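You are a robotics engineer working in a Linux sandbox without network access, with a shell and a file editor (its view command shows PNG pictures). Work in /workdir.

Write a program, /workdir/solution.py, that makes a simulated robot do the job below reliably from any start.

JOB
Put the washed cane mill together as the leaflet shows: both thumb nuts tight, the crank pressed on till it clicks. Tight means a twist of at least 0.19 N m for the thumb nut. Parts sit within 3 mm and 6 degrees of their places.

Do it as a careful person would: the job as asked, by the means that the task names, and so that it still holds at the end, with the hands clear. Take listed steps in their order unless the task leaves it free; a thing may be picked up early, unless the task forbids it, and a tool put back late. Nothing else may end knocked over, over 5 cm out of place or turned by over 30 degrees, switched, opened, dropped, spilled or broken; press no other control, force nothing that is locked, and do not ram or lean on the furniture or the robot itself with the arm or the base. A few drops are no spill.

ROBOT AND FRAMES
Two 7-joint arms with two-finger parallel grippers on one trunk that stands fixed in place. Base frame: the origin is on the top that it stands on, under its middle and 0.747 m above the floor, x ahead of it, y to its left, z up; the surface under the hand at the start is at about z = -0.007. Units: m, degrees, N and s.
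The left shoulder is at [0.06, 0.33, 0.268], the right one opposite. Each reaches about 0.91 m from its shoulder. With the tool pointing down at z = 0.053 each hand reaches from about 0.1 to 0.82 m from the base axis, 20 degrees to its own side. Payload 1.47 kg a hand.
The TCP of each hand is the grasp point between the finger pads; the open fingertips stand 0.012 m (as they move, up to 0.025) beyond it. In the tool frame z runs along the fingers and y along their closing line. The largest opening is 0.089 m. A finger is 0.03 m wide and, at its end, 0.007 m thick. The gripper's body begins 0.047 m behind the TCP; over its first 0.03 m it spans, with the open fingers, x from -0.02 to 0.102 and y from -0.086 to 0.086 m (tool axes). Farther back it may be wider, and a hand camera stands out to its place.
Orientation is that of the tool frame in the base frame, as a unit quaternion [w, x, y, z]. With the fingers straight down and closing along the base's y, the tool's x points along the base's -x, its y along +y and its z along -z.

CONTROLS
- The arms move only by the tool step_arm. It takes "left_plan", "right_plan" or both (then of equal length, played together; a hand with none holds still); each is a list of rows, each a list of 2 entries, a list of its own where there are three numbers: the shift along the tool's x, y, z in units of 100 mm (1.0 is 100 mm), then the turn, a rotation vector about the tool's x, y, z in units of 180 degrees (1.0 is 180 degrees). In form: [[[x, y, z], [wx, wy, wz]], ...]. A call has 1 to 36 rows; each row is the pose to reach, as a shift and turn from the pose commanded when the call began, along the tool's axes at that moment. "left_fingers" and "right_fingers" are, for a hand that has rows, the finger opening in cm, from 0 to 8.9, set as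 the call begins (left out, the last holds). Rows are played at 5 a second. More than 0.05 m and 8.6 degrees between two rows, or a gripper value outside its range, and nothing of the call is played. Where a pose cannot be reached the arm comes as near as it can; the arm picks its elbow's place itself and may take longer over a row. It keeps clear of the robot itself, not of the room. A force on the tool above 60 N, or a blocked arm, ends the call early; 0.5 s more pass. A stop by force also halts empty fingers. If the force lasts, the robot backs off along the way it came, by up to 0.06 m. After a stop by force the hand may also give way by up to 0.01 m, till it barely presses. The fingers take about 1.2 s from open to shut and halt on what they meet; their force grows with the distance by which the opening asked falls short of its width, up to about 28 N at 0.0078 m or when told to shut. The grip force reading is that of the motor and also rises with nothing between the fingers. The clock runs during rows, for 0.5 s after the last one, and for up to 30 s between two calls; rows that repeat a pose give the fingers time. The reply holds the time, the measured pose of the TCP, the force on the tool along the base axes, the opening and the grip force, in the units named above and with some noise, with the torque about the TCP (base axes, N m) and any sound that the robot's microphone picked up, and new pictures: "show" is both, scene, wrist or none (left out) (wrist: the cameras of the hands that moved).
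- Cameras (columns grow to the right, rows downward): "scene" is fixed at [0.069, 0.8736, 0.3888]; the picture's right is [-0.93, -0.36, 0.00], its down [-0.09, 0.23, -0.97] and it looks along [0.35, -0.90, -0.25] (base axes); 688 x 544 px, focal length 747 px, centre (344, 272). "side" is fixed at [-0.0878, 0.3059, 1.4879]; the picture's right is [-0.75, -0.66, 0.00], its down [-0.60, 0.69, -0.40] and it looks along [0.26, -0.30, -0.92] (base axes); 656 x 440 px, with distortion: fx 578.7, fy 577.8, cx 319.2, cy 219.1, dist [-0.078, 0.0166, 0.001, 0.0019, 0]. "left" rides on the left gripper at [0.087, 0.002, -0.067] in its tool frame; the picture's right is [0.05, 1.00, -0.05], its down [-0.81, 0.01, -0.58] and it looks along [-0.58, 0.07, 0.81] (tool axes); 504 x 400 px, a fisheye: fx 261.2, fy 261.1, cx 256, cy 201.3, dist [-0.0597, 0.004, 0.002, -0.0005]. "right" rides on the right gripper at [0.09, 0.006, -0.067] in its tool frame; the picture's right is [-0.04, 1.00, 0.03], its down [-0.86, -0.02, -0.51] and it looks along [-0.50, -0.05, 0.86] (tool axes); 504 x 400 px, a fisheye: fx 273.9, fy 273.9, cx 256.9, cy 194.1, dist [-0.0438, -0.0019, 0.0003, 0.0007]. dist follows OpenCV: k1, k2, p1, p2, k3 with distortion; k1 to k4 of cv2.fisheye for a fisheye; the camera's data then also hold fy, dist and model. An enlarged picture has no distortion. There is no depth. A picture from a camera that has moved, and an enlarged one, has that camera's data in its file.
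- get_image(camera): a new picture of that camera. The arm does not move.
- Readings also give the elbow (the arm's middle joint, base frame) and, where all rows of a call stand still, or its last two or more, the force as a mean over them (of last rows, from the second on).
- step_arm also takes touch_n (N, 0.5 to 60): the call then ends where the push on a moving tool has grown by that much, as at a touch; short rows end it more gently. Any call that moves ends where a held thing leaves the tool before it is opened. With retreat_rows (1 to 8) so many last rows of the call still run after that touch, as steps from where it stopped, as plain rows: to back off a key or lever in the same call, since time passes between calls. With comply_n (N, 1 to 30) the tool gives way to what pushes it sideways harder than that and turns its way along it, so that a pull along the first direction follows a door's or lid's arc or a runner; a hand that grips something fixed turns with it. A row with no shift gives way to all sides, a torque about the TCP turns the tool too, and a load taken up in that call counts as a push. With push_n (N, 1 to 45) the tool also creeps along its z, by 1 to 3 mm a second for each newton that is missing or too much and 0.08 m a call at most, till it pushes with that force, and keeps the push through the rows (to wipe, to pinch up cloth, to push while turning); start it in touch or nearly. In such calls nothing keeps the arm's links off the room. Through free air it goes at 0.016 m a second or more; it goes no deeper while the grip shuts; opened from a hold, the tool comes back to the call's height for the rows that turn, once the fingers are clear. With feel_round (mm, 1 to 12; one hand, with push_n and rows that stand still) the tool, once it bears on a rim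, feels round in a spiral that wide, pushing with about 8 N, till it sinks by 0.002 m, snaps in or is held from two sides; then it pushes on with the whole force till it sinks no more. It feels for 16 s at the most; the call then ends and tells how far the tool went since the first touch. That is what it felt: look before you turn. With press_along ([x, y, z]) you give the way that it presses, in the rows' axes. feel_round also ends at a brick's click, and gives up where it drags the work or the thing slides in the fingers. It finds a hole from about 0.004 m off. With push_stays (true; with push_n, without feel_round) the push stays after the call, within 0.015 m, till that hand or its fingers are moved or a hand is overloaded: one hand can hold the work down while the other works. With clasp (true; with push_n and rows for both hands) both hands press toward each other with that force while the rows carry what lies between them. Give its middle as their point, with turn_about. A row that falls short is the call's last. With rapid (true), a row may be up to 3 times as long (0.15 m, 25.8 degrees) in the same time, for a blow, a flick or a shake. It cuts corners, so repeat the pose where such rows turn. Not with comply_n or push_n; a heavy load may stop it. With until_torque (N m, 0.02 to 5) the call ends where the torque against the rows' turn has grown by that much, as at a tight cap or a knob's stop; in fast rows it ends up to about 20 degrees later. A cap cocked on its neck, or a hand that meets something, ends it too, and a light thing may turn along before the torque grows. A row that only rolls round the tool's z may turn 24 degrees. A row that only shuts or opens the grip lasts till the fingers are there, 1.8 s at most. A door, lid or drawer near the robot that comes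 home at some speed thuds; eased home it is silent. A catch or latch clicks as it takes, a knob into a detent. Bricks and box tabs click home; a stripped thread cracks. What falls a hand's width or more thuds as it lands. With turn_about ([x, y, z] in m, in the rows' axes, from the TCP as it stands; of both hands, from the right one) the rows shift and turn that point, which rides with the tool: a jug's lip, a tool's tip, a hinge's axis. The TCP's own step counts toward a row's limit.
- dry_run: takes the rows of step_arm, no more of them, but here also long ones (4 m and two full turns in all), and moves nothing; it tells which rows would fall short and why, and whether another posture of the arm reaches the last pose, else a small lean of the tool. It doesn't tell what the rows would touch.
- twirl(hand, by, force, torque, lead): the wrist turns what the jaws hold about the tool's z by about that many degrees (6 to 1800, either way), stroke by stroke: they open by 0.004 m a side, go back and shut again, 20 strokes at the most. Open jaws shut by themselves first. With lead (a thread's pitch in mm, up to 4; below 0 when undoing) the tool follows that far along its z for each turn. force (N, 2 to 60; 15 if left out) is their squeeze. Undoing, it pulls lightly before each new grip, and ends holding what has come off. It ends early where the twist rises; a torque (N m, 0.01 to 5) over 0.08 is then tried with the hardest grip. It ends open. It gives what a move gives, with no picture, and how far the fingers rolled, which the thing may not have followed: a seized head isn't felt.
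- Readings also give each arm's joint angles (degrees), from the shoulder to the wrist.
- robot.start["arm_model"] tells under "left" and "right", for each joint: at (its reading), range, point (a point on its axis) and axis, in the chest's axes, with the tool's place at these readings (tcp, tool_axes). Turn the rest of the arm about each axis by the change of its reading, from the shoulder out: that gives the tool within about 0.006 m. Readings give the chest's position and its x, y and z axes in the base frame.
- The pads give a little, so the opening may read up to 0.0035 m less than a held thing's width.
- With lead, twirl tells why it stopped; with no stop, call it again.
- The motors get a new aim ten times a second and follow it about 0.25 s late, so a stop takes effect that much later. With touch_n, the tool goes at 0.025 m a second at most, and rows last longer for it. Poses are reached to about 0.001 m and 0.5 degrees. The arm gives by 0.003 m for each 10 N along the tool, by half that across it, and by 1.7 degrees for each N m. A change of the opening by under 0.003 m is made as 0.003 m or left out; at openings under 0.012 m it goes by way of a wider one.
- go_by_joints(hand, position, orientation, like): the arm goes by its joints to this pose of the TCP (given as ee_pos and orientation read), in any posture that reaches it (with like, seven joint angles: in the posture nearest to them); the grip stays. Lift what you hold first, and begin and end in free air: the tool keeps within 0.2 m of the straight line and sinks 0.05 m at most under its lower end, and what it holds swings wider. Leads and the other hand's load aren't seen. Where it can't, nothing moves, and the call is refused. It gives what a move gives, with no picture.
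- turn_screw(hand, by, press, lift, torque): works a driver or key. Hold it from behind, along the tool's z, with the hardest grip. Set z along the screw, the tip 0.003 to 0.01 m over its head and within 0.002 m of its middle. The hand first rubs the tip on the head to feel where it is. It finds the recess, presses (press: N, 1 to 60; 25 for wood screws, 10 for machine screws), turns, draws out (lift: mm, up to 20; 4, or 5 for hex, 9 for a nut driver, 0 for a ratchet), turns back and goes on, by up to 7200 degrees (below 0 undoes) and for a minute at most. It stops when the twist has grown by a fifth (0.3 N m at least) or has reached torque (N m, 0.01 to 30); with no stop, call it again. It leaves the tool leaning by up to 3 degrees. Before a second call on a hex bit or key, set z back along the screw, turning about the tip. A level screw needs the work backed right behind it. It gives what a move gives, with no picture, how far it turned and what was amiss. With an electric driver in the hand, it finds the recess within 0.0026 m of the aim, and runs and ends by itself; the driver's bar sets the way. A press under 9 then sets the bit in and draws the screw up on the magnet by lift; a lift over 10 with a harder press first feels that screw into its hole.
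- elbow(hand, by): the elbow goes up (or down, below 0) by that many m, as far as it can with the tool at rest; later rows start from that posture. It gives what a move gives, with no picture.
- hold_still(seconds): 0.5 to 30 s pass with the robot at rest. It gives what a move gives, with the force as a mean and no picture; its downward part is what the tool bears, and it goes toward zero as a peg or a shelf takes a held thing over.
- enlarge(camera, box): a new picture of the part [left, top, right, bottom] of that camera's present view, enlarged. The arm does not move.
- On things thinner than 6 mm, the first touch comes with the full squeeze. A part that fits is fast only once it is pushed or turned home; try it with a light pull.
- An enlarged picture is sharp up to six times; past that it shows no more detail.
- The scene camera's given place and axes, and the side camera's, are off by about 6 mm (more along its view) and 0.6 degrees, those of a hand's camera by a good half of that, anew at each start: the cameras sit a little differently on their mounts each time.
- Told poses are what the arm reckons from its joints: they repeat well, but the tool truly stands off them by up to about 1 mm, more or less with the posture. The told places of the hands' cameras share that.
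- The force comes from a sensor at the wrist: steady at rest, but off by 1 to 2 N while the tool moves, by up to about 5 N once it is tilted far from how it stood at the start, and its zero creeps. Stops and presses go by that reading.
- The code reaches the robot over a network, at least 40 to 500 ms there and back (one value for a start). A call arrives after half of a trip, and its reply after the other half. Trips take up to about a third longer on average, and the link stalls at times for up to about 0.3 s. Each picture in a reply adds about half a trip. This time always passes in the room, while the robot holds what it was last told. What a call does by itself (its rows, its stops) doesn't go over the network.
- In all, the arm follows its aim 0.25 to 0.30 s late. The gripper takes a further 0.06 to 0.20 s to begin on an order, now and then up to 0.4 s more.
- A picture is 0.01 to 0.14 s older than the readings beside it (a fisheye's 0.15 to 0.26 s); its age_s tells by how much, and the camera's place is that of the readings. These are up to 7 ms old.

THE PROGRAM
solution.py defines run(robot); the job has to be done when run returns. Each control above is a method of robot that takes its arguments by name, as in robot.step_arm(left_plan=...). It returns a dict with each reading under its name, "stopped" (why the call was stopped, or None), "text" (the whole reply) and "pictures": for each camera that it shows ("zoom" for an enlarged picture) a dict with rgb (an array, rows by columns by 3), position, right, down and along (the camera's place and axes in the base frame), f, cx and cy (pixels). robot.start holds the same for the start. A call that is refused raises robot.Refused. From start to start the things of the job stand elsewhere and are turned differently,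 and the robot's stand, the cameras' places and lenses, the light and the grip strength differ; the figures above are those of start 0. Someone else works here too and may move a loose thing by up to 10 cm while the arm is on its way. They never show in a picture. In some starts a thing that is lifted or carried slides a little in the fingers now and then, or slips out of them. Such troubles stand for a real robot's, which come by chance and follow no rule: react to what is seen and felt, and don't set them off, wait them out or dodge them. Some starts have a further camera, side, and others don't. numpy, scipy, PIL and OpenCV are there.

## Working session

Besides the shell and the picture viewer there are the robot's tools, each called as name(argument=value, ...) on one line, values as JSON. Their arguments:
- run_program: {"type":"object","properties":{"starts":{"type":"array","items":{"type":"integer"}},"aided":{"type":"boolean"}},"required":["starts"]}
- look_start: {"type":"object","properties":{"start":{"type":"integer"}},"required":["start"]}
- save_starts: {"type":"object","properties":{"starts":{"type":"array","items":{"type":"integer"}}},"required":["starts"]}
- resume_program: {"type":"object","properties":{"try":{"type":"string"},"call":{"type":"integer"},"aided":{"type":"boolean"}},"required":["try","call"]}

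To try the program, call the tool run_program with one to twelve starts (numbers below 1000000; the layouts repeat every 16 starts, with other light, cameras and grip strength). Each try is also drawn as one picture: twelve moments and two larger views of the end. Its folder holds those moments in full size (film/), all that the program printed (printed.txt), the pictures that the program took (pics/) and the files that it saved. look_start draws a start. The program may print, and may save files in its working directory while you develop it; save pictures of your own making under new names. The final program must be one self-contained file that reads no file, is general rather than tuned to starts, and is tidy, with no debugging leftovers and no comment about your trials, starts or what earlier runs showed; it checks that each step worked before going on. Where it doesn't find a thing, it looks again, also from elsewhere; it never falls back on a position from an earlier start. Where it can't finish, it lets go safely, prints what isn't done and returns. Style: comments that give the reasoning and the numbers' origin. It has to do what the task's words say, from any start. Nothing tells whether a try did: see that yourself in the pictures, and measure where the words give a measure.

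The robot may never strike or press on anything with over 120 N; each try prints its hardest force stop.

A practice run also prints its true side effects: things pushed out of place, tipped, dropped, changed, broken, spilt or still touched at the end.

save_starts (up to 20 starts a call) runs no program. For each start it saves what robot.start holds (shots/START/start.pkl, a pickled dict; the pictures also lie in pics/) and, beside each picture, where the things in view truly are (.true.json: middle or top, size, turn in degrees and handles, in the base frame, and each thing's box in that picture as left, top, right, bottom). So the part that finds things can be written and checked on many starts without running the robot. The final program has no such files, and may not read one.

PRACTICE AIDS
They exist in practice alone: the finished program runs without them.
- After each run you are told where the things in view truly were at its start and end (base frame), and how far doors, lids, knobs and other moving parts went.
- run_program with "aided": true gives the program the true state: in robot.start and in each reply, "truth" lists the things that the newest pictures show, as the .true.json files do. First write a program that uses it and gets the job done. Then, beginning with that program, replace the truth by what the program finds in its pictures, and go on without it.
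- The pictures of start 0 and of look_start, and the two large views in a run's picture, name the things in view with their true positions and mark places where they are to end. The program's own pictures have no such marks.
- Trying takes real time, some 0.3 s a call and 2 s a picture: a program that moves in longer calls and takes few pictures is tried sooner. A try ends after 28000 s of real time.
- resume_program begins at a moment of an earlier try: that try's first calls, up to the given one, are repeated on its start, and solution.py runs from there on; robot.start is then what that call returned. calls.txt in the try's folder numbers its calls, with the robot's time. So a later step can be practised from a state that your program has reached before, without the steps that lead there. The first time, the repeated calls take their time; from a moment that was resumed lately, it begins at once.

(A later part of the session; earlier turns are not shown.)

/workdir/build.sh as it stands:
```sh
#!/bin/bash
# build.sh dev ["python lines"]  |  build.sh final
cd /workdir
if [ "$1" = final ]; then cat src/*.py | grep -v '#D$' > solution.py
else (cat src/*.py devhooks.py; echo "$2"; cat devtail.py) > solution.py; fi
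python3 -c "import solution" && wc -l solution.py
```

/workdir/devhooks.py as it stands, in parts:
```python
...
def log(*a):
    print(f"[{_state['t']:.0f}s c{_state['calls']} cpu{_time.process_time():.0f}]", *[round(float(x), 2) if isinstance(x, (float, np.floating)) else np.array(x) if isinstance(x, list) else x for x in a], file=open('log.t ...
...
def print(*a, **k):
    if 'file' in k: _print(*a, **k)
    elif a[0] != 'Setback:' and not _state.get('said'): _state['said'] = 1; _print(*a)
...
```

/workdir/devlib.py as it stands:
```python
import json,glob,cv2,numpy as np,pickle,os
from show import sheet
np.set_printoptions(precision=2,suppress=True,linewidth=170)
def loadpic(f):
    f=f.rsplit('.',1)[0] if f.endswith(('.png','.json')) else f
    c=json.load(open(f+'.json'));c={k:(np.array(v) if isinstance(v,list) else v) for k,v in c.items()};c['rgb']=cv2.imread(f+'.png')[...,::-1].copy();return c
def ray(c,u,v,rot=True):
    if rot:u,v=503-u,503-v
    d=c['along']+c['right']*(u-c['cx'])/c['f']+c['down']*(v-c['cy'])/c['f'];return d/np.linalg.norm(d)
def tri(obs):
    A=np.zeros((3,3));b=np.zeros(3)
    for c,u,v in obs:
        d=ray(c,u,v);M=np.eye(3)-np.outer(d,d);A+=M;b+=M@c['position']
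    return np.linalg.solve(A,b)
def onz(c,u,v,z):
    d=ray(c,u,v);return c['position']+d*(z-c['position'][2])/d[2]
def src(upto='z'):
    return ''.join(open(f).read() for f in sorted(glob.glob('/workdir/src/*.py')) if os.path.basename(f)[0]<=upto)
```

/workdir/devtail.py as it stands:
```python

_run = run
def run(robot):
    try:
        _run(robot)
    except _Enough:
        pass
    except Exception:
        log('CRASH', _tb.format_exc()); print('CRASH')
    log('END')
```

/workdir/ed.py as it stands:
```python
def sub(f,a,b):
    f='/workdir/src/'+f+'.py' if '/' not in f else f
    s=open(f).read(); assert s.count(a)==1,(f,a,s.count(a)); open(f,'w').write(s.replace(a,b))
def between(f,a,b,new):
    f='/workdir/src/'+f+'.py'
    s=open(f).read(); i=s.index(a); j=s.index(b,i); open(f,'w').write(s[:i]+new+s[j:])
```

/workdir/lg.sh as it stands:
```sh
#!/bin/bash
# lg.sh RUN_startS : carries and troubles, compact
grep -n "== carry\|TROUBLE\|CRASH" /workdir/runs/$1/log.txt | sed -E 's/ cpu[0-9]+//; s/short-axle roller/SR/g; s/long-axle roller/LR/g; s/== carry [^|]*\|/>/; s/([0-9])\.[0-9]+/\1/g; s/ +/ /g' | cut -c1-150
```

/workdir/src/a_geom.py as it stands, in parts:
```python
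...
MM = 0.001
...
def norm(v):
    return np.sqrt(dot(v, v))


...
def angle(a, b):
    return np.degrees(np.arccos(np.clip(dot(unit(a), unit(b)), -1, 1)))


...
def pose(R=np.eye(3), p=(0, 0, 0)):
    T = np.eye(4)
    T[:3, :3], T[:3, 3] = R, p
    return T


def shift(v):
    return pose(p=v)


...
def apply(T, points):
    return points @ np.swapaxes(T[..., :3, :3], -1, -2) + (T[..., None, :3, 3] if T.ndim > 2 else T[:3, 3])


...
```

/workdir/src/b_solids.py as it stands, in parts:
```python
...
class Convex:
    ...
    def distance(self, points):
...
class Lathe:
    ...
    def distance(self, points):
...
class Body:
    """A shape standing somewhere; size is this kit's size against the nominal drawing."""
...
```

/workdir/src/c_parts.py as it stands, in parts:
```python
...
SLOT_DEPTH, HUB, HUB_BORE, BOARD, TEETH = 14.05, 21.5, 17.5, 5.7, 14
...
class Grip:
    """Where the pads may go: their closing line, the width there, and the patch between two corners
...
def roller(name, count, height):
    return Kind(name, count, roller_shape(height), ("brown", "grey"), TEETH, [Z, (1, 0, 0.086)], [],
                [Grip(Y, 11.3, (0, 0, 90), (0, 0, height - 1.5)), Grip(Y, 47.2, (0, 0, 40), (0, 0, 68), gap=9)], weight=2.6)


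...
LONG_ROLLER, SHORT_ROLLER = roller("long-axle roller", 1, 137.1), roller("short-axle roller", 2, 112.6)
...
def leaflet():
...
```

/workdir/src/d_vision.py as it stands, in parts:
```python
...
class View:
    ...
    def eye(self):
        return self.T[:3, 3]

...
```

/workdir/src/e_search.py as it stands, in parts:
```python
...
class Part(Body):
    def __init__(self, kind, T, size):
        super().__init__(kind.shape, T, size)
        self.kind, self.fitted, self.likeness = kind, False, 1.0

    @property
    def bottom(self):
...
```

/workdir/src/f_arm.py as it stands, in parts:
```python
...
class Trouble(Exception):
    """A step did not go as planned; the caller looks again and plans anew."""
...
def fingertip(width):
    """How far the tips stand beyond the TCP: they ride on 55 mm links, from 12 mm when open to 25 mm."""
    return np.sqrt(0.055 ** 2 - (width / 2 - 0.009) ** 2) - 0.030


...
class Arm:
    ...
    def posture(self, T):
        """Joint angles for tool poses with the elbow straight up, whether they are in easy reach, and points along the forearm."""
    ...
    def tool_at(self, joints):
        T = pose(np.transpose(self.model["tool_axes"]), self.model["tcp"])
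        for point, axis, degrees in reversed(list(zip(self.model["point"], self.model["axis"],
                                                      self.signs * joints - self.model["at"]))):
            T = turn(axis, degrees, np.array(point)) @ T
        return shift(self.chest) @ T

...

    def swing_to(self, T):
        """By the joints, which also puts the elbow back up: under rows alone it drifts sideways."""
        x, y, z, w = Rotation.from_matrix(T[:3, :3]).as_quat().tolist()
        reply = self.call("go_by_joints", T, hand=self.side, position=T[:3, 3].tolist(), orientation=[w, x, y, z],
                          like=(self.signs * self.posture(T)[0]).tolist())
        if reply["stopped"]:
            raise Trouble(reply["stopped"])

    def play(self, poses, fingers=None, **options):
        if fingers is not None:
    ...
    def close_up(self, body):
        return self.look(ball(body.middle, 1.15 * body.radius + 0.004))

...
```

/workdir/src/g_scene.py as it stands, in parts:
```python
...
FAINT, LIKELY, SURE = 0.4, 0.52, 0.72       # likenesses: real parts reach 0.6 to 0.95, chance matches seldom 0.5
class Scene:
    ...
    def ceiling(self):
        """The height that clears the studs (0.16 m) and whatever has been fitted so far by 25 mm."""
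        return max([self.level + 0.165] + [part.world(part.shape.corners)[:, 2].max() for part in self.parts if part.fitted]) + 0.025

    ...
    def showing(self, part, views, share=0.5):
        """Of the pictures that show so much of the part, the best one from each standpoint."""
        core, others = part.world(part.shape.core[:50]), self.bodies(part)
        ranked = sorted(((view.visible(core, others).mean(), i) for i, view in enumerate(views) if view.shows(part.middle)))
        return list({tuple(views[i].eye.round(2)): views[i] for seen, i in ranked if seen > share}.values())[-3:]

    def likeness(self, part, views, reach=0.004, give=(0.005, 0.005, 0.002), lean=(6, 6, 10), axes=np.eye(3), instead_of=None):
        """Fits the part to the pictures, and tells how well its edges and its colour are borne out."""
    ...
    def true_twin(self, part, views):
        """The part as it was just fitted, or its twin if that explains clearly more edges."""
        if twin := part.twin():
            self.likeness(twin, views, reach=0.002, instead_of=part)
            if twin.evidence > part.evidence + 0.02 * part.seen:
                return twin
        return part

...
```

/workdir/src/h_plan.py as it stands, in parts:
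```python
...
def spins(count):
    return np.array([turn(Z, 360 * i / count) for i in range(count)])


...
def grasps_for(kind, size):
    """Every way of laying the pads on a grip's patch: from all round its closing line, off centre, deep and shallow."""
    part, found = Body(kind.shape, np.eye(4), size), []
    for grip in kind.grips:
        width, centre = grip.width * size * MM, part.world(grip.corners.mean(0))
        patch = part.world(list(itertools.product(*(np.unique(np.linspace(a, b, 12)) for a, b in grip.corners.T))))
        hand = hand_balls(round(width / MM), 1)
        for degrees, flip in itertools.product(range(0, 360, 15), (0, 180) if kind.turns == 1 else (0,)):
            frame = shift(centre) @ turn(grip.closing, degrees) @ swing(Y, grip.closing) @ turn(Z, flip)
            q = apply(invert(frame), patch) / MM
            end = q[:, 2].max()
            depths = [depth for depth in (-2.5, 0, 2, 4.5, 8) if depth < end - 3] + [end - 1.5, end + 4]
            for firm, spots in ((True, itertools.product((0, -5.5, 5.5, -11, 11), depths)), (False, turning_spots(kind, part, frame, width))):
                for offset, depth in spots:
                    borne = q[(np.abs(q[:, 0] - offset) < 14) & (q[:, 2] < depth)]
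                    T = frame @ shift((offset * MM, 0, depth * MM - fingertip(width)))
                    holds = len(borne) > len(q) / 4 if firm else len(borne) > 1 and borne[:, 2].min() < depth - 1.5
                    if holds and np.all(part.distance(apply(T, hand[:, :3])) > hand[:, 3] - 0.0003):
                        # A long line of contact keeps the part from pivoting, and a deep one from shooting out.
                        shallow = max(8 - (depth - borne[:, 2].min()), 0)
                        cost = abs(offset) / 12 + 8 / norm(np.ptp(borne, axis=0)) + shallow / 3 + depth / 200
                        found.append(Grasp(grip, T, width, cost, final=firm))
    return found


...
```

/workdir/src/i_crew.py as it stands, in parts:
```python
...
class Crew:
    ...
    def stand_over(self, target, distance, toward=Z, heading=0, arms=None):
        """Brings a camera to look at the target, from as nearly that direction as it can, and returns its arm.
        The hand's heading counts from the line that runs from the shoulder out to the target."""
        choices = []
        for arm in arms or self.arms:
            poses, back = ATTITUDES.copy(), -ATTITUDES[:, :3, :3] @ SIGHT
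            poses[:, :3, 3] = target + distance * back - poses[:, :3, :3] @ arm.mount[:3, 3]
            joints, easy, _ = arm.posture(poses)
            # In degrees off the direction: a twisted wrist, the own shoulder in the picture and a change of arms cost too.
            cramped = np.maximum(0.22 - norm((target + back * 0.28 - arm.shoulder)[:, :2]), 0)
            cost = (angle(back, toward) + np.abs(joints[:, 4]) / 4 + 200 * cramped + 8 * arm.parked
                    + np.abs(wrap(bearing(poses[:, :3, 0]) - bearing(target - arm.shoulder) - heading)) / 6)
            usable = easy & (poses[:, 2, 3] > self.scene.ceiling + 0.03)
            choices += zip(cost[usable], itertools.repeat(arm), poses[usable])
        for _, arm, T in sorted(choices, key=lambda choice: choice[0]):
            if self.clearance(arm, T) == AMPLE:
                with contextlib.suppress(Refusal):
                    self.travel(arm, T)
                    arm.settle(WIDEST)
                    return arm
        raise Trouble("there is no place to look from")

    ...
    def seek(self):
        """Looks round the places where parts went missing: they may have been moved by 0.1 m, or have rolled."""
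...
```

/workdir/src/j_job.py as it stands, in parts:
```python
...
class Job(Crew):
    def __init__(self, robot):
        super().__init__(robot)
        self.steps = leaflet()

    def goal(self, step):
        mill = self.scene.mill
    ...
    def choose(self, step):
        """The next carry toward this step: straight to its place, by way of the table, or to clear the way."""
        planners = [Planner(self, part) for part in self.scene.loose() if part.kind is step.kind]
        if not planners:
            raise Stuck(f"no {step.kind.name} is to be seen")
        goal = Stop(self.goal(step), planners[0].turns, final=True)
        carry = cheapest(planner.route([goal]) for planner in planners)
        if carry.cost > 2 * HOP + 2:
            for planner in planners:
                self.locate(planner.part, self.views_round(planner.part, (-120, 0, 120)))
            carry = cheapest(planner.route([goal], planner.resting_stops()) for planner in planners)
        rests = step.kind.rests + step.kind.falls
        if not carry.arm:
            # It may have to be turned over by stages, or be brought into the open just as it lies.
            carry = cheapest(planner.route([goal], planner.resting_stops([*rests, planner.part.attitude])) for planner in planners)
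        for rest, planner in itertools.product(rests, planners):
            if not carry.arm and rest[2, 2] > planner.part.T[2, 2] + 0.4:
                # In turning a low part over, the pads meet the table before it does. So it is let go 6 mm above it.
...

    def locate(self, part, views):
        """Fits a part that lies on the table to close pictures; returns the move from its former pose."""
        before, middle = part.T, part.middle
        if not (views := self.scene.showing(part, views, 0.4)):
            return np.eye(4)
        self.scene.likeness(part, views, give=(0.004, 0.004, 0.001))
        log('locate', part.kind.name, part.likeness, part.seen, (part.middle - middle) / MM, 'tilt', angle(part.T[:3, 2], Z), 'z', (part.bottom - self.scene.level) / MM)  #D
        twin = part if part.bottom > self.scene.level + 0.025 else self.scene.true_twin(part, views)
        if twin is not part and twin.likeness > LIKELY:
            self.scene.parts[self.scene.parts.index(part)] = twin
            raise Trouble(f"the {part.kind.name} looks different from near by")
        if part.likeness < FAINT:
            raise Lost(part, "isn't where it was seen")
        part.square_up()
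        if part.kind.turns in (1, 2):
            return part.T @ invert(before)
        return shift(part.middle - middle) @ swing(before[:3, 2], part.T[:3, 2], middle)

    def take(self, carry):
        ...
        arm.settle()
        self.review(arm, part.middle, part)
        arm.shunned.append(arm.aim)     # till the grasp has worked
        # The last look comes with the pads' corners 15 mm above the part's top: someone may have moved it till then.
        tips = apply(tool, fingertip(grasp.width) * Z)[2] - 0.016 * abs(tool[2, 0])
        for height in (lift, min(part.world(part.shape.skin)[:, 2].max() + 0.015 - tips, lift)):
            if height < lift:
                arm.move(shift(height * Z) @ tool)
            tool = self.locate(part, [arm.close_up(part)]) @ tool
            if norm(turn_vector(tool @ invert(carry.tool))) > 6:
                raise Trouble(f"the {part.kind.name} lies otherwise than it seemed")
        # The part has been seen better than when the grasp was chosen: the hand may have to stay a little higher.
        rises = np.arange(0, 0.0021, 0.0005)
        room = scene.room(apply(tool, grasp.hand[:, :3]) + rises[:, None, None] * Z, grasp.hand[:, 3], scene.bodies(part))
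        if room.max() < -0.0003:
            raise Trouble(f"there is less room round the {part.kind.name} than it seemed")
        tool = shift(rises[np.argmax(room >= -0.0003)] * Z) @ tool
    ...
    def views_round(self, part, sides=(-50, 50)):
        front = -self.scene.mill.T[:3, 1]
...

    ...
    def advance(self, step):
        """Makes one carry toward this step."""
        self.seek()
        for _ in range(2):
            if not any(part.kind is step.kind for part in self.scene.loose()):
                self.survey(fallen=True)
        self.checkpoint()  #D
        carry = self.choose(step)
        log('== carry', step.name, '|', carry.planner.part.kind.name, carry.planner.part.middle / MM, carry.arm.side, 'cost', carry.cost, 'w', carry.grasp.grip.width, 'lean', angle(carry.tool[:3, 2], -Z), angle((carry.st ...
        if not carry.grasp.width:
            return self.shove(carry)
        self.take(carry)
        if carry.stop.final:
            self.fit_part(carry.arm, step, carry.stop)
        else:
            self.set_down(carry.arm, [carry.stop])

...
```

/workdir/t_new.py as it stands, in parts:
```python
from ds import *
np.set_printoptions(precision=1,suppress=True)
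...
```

```bash
cd /workdir; sed -n 133,139p runs/036_start101/log.txt | cut -c1-140; grep -n "review\|found" runs/036_start101/log.txt | sed -n '18,30p' | cut -c1-120; echo; ./lg.sh 036_start43 | sed -n 7,11p;  sed -n 172,190p runs/036_start43/log.txt | grep -v "carry\|home" | cut -c1-140; python3 vv.py 036_start101 271 273 275; cp v/a.png v/b.png;  python3 vv.py 036_start43 397 410 419; python3 -c "
import cv2,numpy as np
cv2.imwrite('v/a.png',np.vstack([cv2.imread('v/b.png'),cv2.imread('v/a.png')]))"
```

```text
[396s c266 cpu38] == carry short-axle roller in its bush (left) | short-axle roller [485.77 -39.72  47.57] right cost 4.53 w 11.3 lean 0.0 0
[407s c273 cpu38] locate short-axle roller 0.85 331 [ 0.71  0.54 -0.47] tilt 0.13 z -2.39
[416s c274 cpu38] home [-0.38  0.39  0.26] [-0.17  0.19 -0.15]
[416s c275 cpu38] locate short-axle roller 0.76 346 [-0.11 -0.08  0.8 ] tilt 0.31 z -1.61
[416s c275 cpu38] TROUBLE the short-axle roller looks different from near by
[419s c276 cpu38] home [-0.19 -0.21  0.37] [-0.12  0.15 -0.12]
[419s c276 cpu38] == carry short-axle roller in its bush (left) | short-axle roller [460.88  67.92  47.96] left cost 4.53 w 11.3 lean 0.0 0.
161:[529s c377 cpu40] review feed plate 0.9 was 0.84 [-1.45  1.43  0.  ]

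153:[537s c315] > SR [520 -20 58] right cost 4 w 11 lean 0 0 final
173:[592s c344] > feed plate [ 357 -592 42] right cost 5 w 47 lean 0 0 final
179:[614s c357] TROUBLE the feed plate slipped out of the fingers
183:[643s c379] > feed plate [ 359 -567 29] right cost 13 w 4 lean 44 45 [ 0 -0 -0. ]
186:[665s c387] TROUBLE the feed plate looks different from near by
[599s c351 cpu60] locate feed plate 0.9 176 [-0.62  0.49 -0.88] tilt 0.04 z 5.51
[608s c353 cpu60] locate feed plate 0.83 188 [-0.24 -0.24 -0.23] tilt 0.29 z 5.25
[614s c356 cpu60] closed 49.6 for 49.02 [0.2 0.2 0.3]
[614s c357 cpu60] TROUBLE the feed plate slipped out of the fingers
[626s c370 cpu61] found feed plate 0.93 [ 359.53 -568.35   30.37] tilt 89.67
[643s c379 cpu62] locate feed plate 0.96 601 [-0.07  0.63 -0.61] tilt 89.97 z 5.56
[665s c387 cpu69] locate feed plate 0.95 96 [ 0.27 -0.6   0.08] tilt 89.18 z 5.15
[665s c387 cpu69] TROUBLE the feed plate looks different from near by
[683s c397 cpu70] locate feed plate 0.65 596 [-0.23  0.32 -0.38] tilt 90.04 z 5.47
[683s c397 cpu70] TROUBLE the feed plate looks different from near by
[698s c406 cpu71] locate feed plate 0.96 588 [-0.03  0.21 -0.11] tilt 89.98 z 5.36
```

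View /workdir/v/a.png

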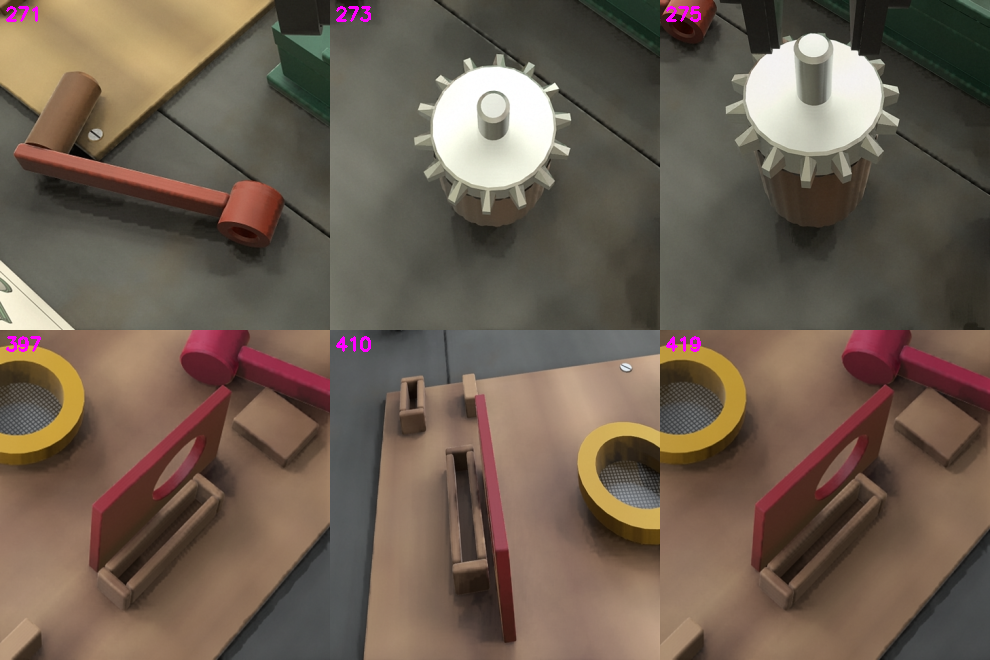

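```bash
cd /workdir; export OPENBLAS_NUM_THREADS=1; python3 - <<'E'
from ed import *
sub('e_search','''        self.kind, self.fitted, self.likeness = kind, False, 1.0
''','''        self.kind, self.fitted, self.likeness = kind, False, 1.0
        self.certain = False    # whether it has been told from its twin, from near by and all round
''')
sub('j_job','''        self.steps = leaflet()
''','''        self.steps = leaflet()
        self.unclear = []       # parts that one picture showed as their twins
''')
between('j_job','    def locate(self','        if part.likeness < FAINT:','''    def locate(self, part, view=None):
        """Fits a loose part to a close picture, or to three from all round; returns the move from its former pose."""
        before, middle = part.T, part.middle
        if not (views := self.scene.showing(part, [view] if view else self.views_round(part, (-120, 0, 120)), 0.4)):
            return np.eye(4)
        self.scene.likeness(part, views, give=(0.004, 0.004, 0.001))
        log('locate', part.kind.name, part.likeness, part.seen, (part.middle - middle) / MM, 'tilt', angle(part.T[:3, 2], Z), 'z', (part.bottom - self.scene.level) / MM)  #D
        twin = part if part.certain or part.bottom > self.scene.level + 0.025 else self.scene.true_twin(part, views)
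        if not view:
            part.certain = twin.certain = True
        if twin is not part and twin.likeness > LIKELY:
            self.scene.parts[self.scene.parts.index(part)] = twin
            if view:
                self.unclear.append(twin)
            raise Trouble(f"the {part.kind.name} looks different from near by")
''')
sub('j_job','self.locate(planner.part, self.views_round(planner.part, (-120, 0, 120)))','self.locate(planner.part)')
sub('j_job','self.locate(part, [arm.close_up(part)])','self.locate(part, arm.close_up(part))')
sub('j_job','''        self.seek()
''','''        while self.unclear:
            self.locate(self.unclear.pop())
        self.seek()
''')
sub('g_scene','''        """The height that clears the studs (0.16 m) and whatever has been fitted so far by 25 mm."""''','''        """The height that clears the studs (0.16 m) and whatever has been fitted so far, by the 0.05 m that a swing may sink."""''')
sub('g_scene','if part.fitted]) + 0.025','if part.fitted]) + 0.05')
sub('i_crew','(poses[:, 2, 3] > self.scene.ceiling + 0.03)','(poses[:, 2, 3] > self.scene.ceiling + 0.012)')
sub('f_arm','''        """By the joints, which also puts the elbow back up: under rows alone it drifts sideways."""
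''','''        """By the joints, which also puts the elbow back up: under rows alone it drifts sideways.
        Where the even way strays 0.2 m from the straight line or sinks by 0.05, the robot would pick another, so it is halved."""
        way = np.array([self.tool_at(joints) for joints in np.linspace(self.joints, self.posture(T)[0], 9)])
        points = way[:, :3, 3]
        if halvings and (norm(points[4] - points[::8].mean(0)) > 0.14 or points[:, 2].min() < points[::8, 2].min() - 0.03):
            self.swing_to(way[4], halvings - 1)
            return self.swing_to(T, halvings - 1)
''')
sub('f_arm','def swing_to(self, T):','def swing_to(self, T, halvings=2):')
E
sed -n 138,149p runs/036_start9/log.txt | grep -v carry | cut -c1-130; for s in 30 27 103; do echo $s; ./lg.sh 036_start$s | grep TROUBLE | cut -c1-130; awk '/== carry crank.*final/{p=1} p' runs/036_start$s/log.txt | grep " hold\| in \|press\|sits" | cut -d']' -f2- | cut -c1-90; done
```

```text
[483s c283 cpu59] locate short-axle roller 0.78 140 [ 0.05  0.18 -0.19] tilt 84.92 z 4.96
[490s c284 cpu59] home [ 0.1  -0.26  0.08] [-0.16 -0.05  0.22]
[490s c285 cpu59] locate short-axle roller 0.72 261 [ 0.16 -0.3  -0.21] tilt 84.69 z 4.6
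[492s c286 cpu59] home [0.15 0.03 0.37] [-0.14 -0.29 -0.17]
[497s c288 cpu59] closed 53.6 for 47.31 [ 0.5  0.1 -0.5]
[499s c289 cpu59] TROUBLE the short-axle roller isn't between the fingers
[503s c290 cpu59] home [ 0.35 -0.17  0.17] [0.03 0.17 0.03]
[515s c302 cpu65] found short-axle roller 0.63 [273.79 461.96  31.18] tilt 84.84
[530s c308 cpu66] via 2 8.0
[539s c312 cpu66] locate short-axle roller 0.8 1149 [-0.25  0.41  0.03] tilt 84.63 z 4.81
30
377:[1036s c647] TROUBLE the bush slipped out of the fingers
495:[1798s c857] TROUBLE the crank isn't where it was seen
 hold 0.65 115 [-0.51  0.01 -0.49] [ 0.91 -0.13  0.07]
 hold 0.83 116 [ 0.28 -0.01 -0.18] [ 0.1  -0.02 -0.02]
 hold 0.8 116 [ 0.04 -0.01 -0.13] [-0.08 -0.07  0.04]
 in -5.95 [ 0.38 -0.14 -0.21]
 hold 0.81 115 [ 0.05 -0.01 -0.02] [ 0.01 -0.03  0.01]
 press 20 [ 0.65 -0.33  1.41]  [-0.4 -0.5  0.3]
 press 32 [0.05 0.07 0.21] heard: snap [-0.3 -0.4  0.6]
 sits crank 0.73 601 [ 1.   -0.92 -1.87] 1.33
27
446:[1673s c768] TROUBLE there is less room round the thumb nut than it seemed
 hold 0.78 99 [ 0.18  0.03 -0.35] [-0.17 -0.61  0.33]
 hold 0.69 102 [ 0.02 -0.15 -0.04] [0.38 0.06 0.04]
 hold 0.82 102 [-0.01  0.08  0.04] [ 0.15 -0.02 -0.1 ]
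 in -6.45 [-0.05 -0.    0.19]
 hold 0.88 102 [ 0.04  0.09 -0.05] [ 0.29  0.04 -0.09]
 press 20 [0.16 0.89 0.59]  [0.2 0.3 1.5]
 press 32 [ 0.26  0.39 -0.51] heard: snap [-0.3  0.5  0.9]
 sits crank 0.76 579 [-0.29 -0.55 -1.52] 0.4
103
108:[349s c240] TROUBLE the LR slipped out of the fingers
156:[489s c320] TROUBLE the SR slipped out of the fingers
179:[602s c382] TROUBLE the SR isn't between the fingers
205:[696s c439] TROUBLE the SR slipped out of the fingers
214:[744s c470] TROUBLE the SR isn't between the fingers
319:[1041s c646] TROUBLE the chute lies otherwise than it seemed
 hold 0.81 129 [-0.95  0.51  0.69] [ 1.04 -0.76 -0.31]
 hold 0.9 140 [ 0.23  0.18 -0.09] [ 0.8   0.03 -0.01]
 hold 0.91 136 [-0.11  0.    0.08] [ 0.05 -0.02 -0.02]
 in -5.44 [ 0.27 -0.23  0.34]
 hold 0.91 137 [ 0.09 -0.01 -0.08] [-0.06  0.05  0.01]
 press 20 [0.6  0.35 0.88] heard: snap [-0.2 -1.2  0. ]
 sits crank 0.75 650 [ 0.29  0.16 -1.38] 0.65
```

```bash
cd /workdir; export OPENBLAS_NUM_THREADS=1; for s in 9 27 43 103; do awk '/== carry/{p=($0~/w 47.2/); if(p){printf "\n"; x=$0; sub(/.*lean/,"",x); printf "%s", substr(x,1,13)}} p&&/closed/{printf " closed %s/%s",$5,$7} p&&/ hold /{x=$0; sub(/.*\] \[/,"[",x); printf " h %s %s",$5,x} p&&/down/{printf " down"}' runs/036_start$s/log.txt; done | tr -s ' '; echo; python3 - <<'E'
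from ed import *
sub('h_plan','''    part, found = Body(kind.shape, np.eye(4), size), []
''','''    part, found = Body(kind.shape, np.eye(4), size), []
    # A roller's teeth may stand anyhow.
    phases = spins(4 * TEETH)[:4 if kind.turns == TEETH else 1]
''')
sub('h_plan','''                    if holds and np.all(part.distance(apply(T, hand[:, :3])) > hand[:, 3] - 0.0003):''','''                    if holds and all(np.all(part.distance(apply(phase @ T, hand[:, :3])) > hand[:, 3] - 0.0003) for phase in phases):''')
sub('c_parts','Grip(Y, 47.2, (0, 0, 40), (0, 0, 68), gap=9)','Grip(Y, 47.2, (0, 0, 34), (0, 0, 62), gap=9)')
E
python3 - <<'E'
from ds import *
np.set_printoptions(precision=0,suppress=True)
G=grasps_for(SHORT_ROLLER,1.0)
for a in (30,45,60):
    print(a,[(tuple((apply(g.T,fingertip(g.width)*Z)/MM)[::2].round().astype(int).tolist()),round(float(g.cost),1)) for g in sorted(G,key=lambda g:g.cost) if g.grip.width>40 and round(angle(g.T[:3,2],-Z))==a and g.T[2,0]>0][:9])
E
```

```text
 46.46 45.0 [ closed 53.6/47.31
 29.4 60.0 [ closed 47.4/47.31 h 0.77 [ 2.61 0.02 -0.77] h 0.74 [-0. 0.2 -0.02] h 0.71 [-0.01 -0.27 -0. ] down
 25.02 60.0 [ closed 51.6/49.37 h 0.76 [ 3.67 -0.99 -1.85] h 0.77 [-0.02 -0.12 0. ] h 0.75 [ 0.04 -0.24 0.03] down
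 24.76 60.0 [ closed 49.2/49.12 h 0.76 [-0.13 -0.01 -0.25] h 0.73 [ 0.02 -0.06 0.04] h 0.73 [-0.08 -0.33 -0.06] down
 24.24 10.08 closed 46.4/46.16 h 0.79 [-0.69 -0.22 0.03] h 0.69 [-0.07 -0.12 -0.05] h 0.76 [ 0.05 -0.12 0. ] down
 24.84 60.0 [ closed 52.4/46.16
 42.54 45.0 [ closed 47.2/46.16 h 0.83 [-0.63 0.11 -1.32] h 0.79 [-0.15 0.19 -0.17] h 0.79 [-0.05 0.03 0.03] down
 39.6 45.0 [ closed 51.2/46.16
 45.19 45.0 [ closed 46.4/46.16 h 0.79 [ 0.55 0.03 -0.1 ] h 0.82 [-0.2 0.02 -0.28] h 0.77 [0.13 0.28 0.43] down
30 [((-3, 31), 0.8), ((1, 29), 1.4), ((4, 33), 1.5), ((6, 36), 1.6)]
45 [((-6, 34), 0.8), ((-2, 38), 0.8), ((2, 43), 1.1), ((4, 44), 1.2), ((-2, 30), 1.4), ((2, 34), 1.5), ((5, 37), 2.0), ((6, 46), 2.3)]
60 [((-10, 42), 0.3), ((-5, 45), 0.4), ((-2, 47), 0.5), ((-7, 38), 0.9), ((-2, 40), 0.9), ((0, 48), 1.0), ((-4, 33), 1.5), ((1, 42), 1.6), ((2, 49), 2.2)]
```

```bash
cd /workdir; export OPENBLAS_NUM_THREADS=1; python3 - <<'E'
from ed import *
sub('h_plan','''    # A roller's teeth may stand anyhow.
    phases = spins(4 * TEETH)[:4 if kind.turns == TEETH else 1]
''','''    # A roller's teeth may stand anyhow, and the pads keep 4 mm below them.
    phases = [np.eye(4), *(shift(0.004 * Z) @ spins(4 * TEETH)[:4] if kind.turns == TEETH else ())]
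''')
E
python3 t_new.py "[('035_start14',333),('035_start27',287),('033_start9',310)]"; ./build.sh dev; (python3 t_all.py '[0,1,2,3,4,5,7]' '[(0,0)]' > /tmp/a1.txt 2>&1 &  python3 t_all.py '[8,9,27,12,13,14]' '[(0,0)]' > /tmp/a2.txt 2>&1; wait); cat /tmp/a1.txt /tmp/a2.txt | cut -c1-170
```

```text
035_start14 short-axle roller left 12.0 w 47.2 lean 40 45 tip [ 6.1  0.  35.4] x [-0.7  0.  -0.7] [440. 500.  -0.] 4
035_start14 short-axle roller left 4.5 w 11.3 lean 0 0 tip [ 0.   0.  93.9] x [-1.  0. -0.] final 0
035_start27 short-axle roller left 11.8 w 47.2 lean 24 60 tip [-9.8  0.  44.5] x [-0.5  0.   0.9] [540.  -20.   -0.9] 2
035_start27 short-axle roller right 4.5 w 11.3 lean 0 0 tip [ 0.   0.  95.6] x [-1.  0. -0.] final 0
033_start9 short-axle roller left 13.2 w 47.2 lean 28 60 tip [-6.8  0.  37.8] x [-0.5  0.   0.9] [520.  180.   -0.8] 3
033_start9 short-axle roller left 4.5 w 11.3 lean 0 0 tip [ 0.   0.  91.7] x [-1.  0. -0.] final 0
2185 solution.py
(1, 0, 0)
35s
  bush in the top plate (rig | bush l 12.3 t30
(0, 0, 0)
36s
  crank clicked onto the lon | crank r 18.9 t2 | crank l 14.3 t30 | crank l 6.0 t5
(3, 0, 0)
34s
  bush in the top plate (rig | bush l 12.1 t30
(2, 0, 0)
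39s
  crank clicked onto the lon | crank l 19.3 t14 | crank l 14.5 t30 | crank r 6.1 t10
(5, 0, 0)
35s
  top plate on the posts     | top p r 11.0 t30
(4, 0, 0)
65s
  feed plate in the wide slo | feed  l 9.3 t60 | feed  l 16.0 t30 | feed  l 6.3 t15
  crank clicked onto the lon | crank r 19.0 t2 | crank l 14.3 t30 | crank l 6.0 t5
(7, 0, 0)
52s
  top plate on the posts     | top p r 11.3 t30
  bush in the top plate (rig | bush l 12.2 t30
  crank clicked onto the lon | crank l 19.0 t2 | crank l 14.7 t30 | crank l 6.0 t10
(8, 0, 0) 28s
(9, 0, 0)
50s
  bush in the top plate (lef | bush l 11.9 t30
  bush in the top plate (rig | bush l 12.2 t30
(27, 0, 0)
57s
  strainer on the cup        | strai r 10.6 t30
  chute in the small slot    | chute r 15.7 t3 | chute l 11.2 t18
(12, 0, 0)
53s
  bush in the top plate (rig | bush l 11.8 t15
  crank clicked onto the lon | crank l 19.1 t2 | crank l 14.3 t30 | crank l 5.9 t10
(13, 0, 0)
53s
  bush in the top plate (lef | bush r 10.6 t15
  crank clicked onto the lon | crank l 19.0 t1 | crank l 14.3 t30 | crank l 6.0 t10
(14, 0, 0)
54s
  bush in the top plate (rig | bush l 27.5 t35 | bush l 14.1 t40 | bush l 6.4 t0
```

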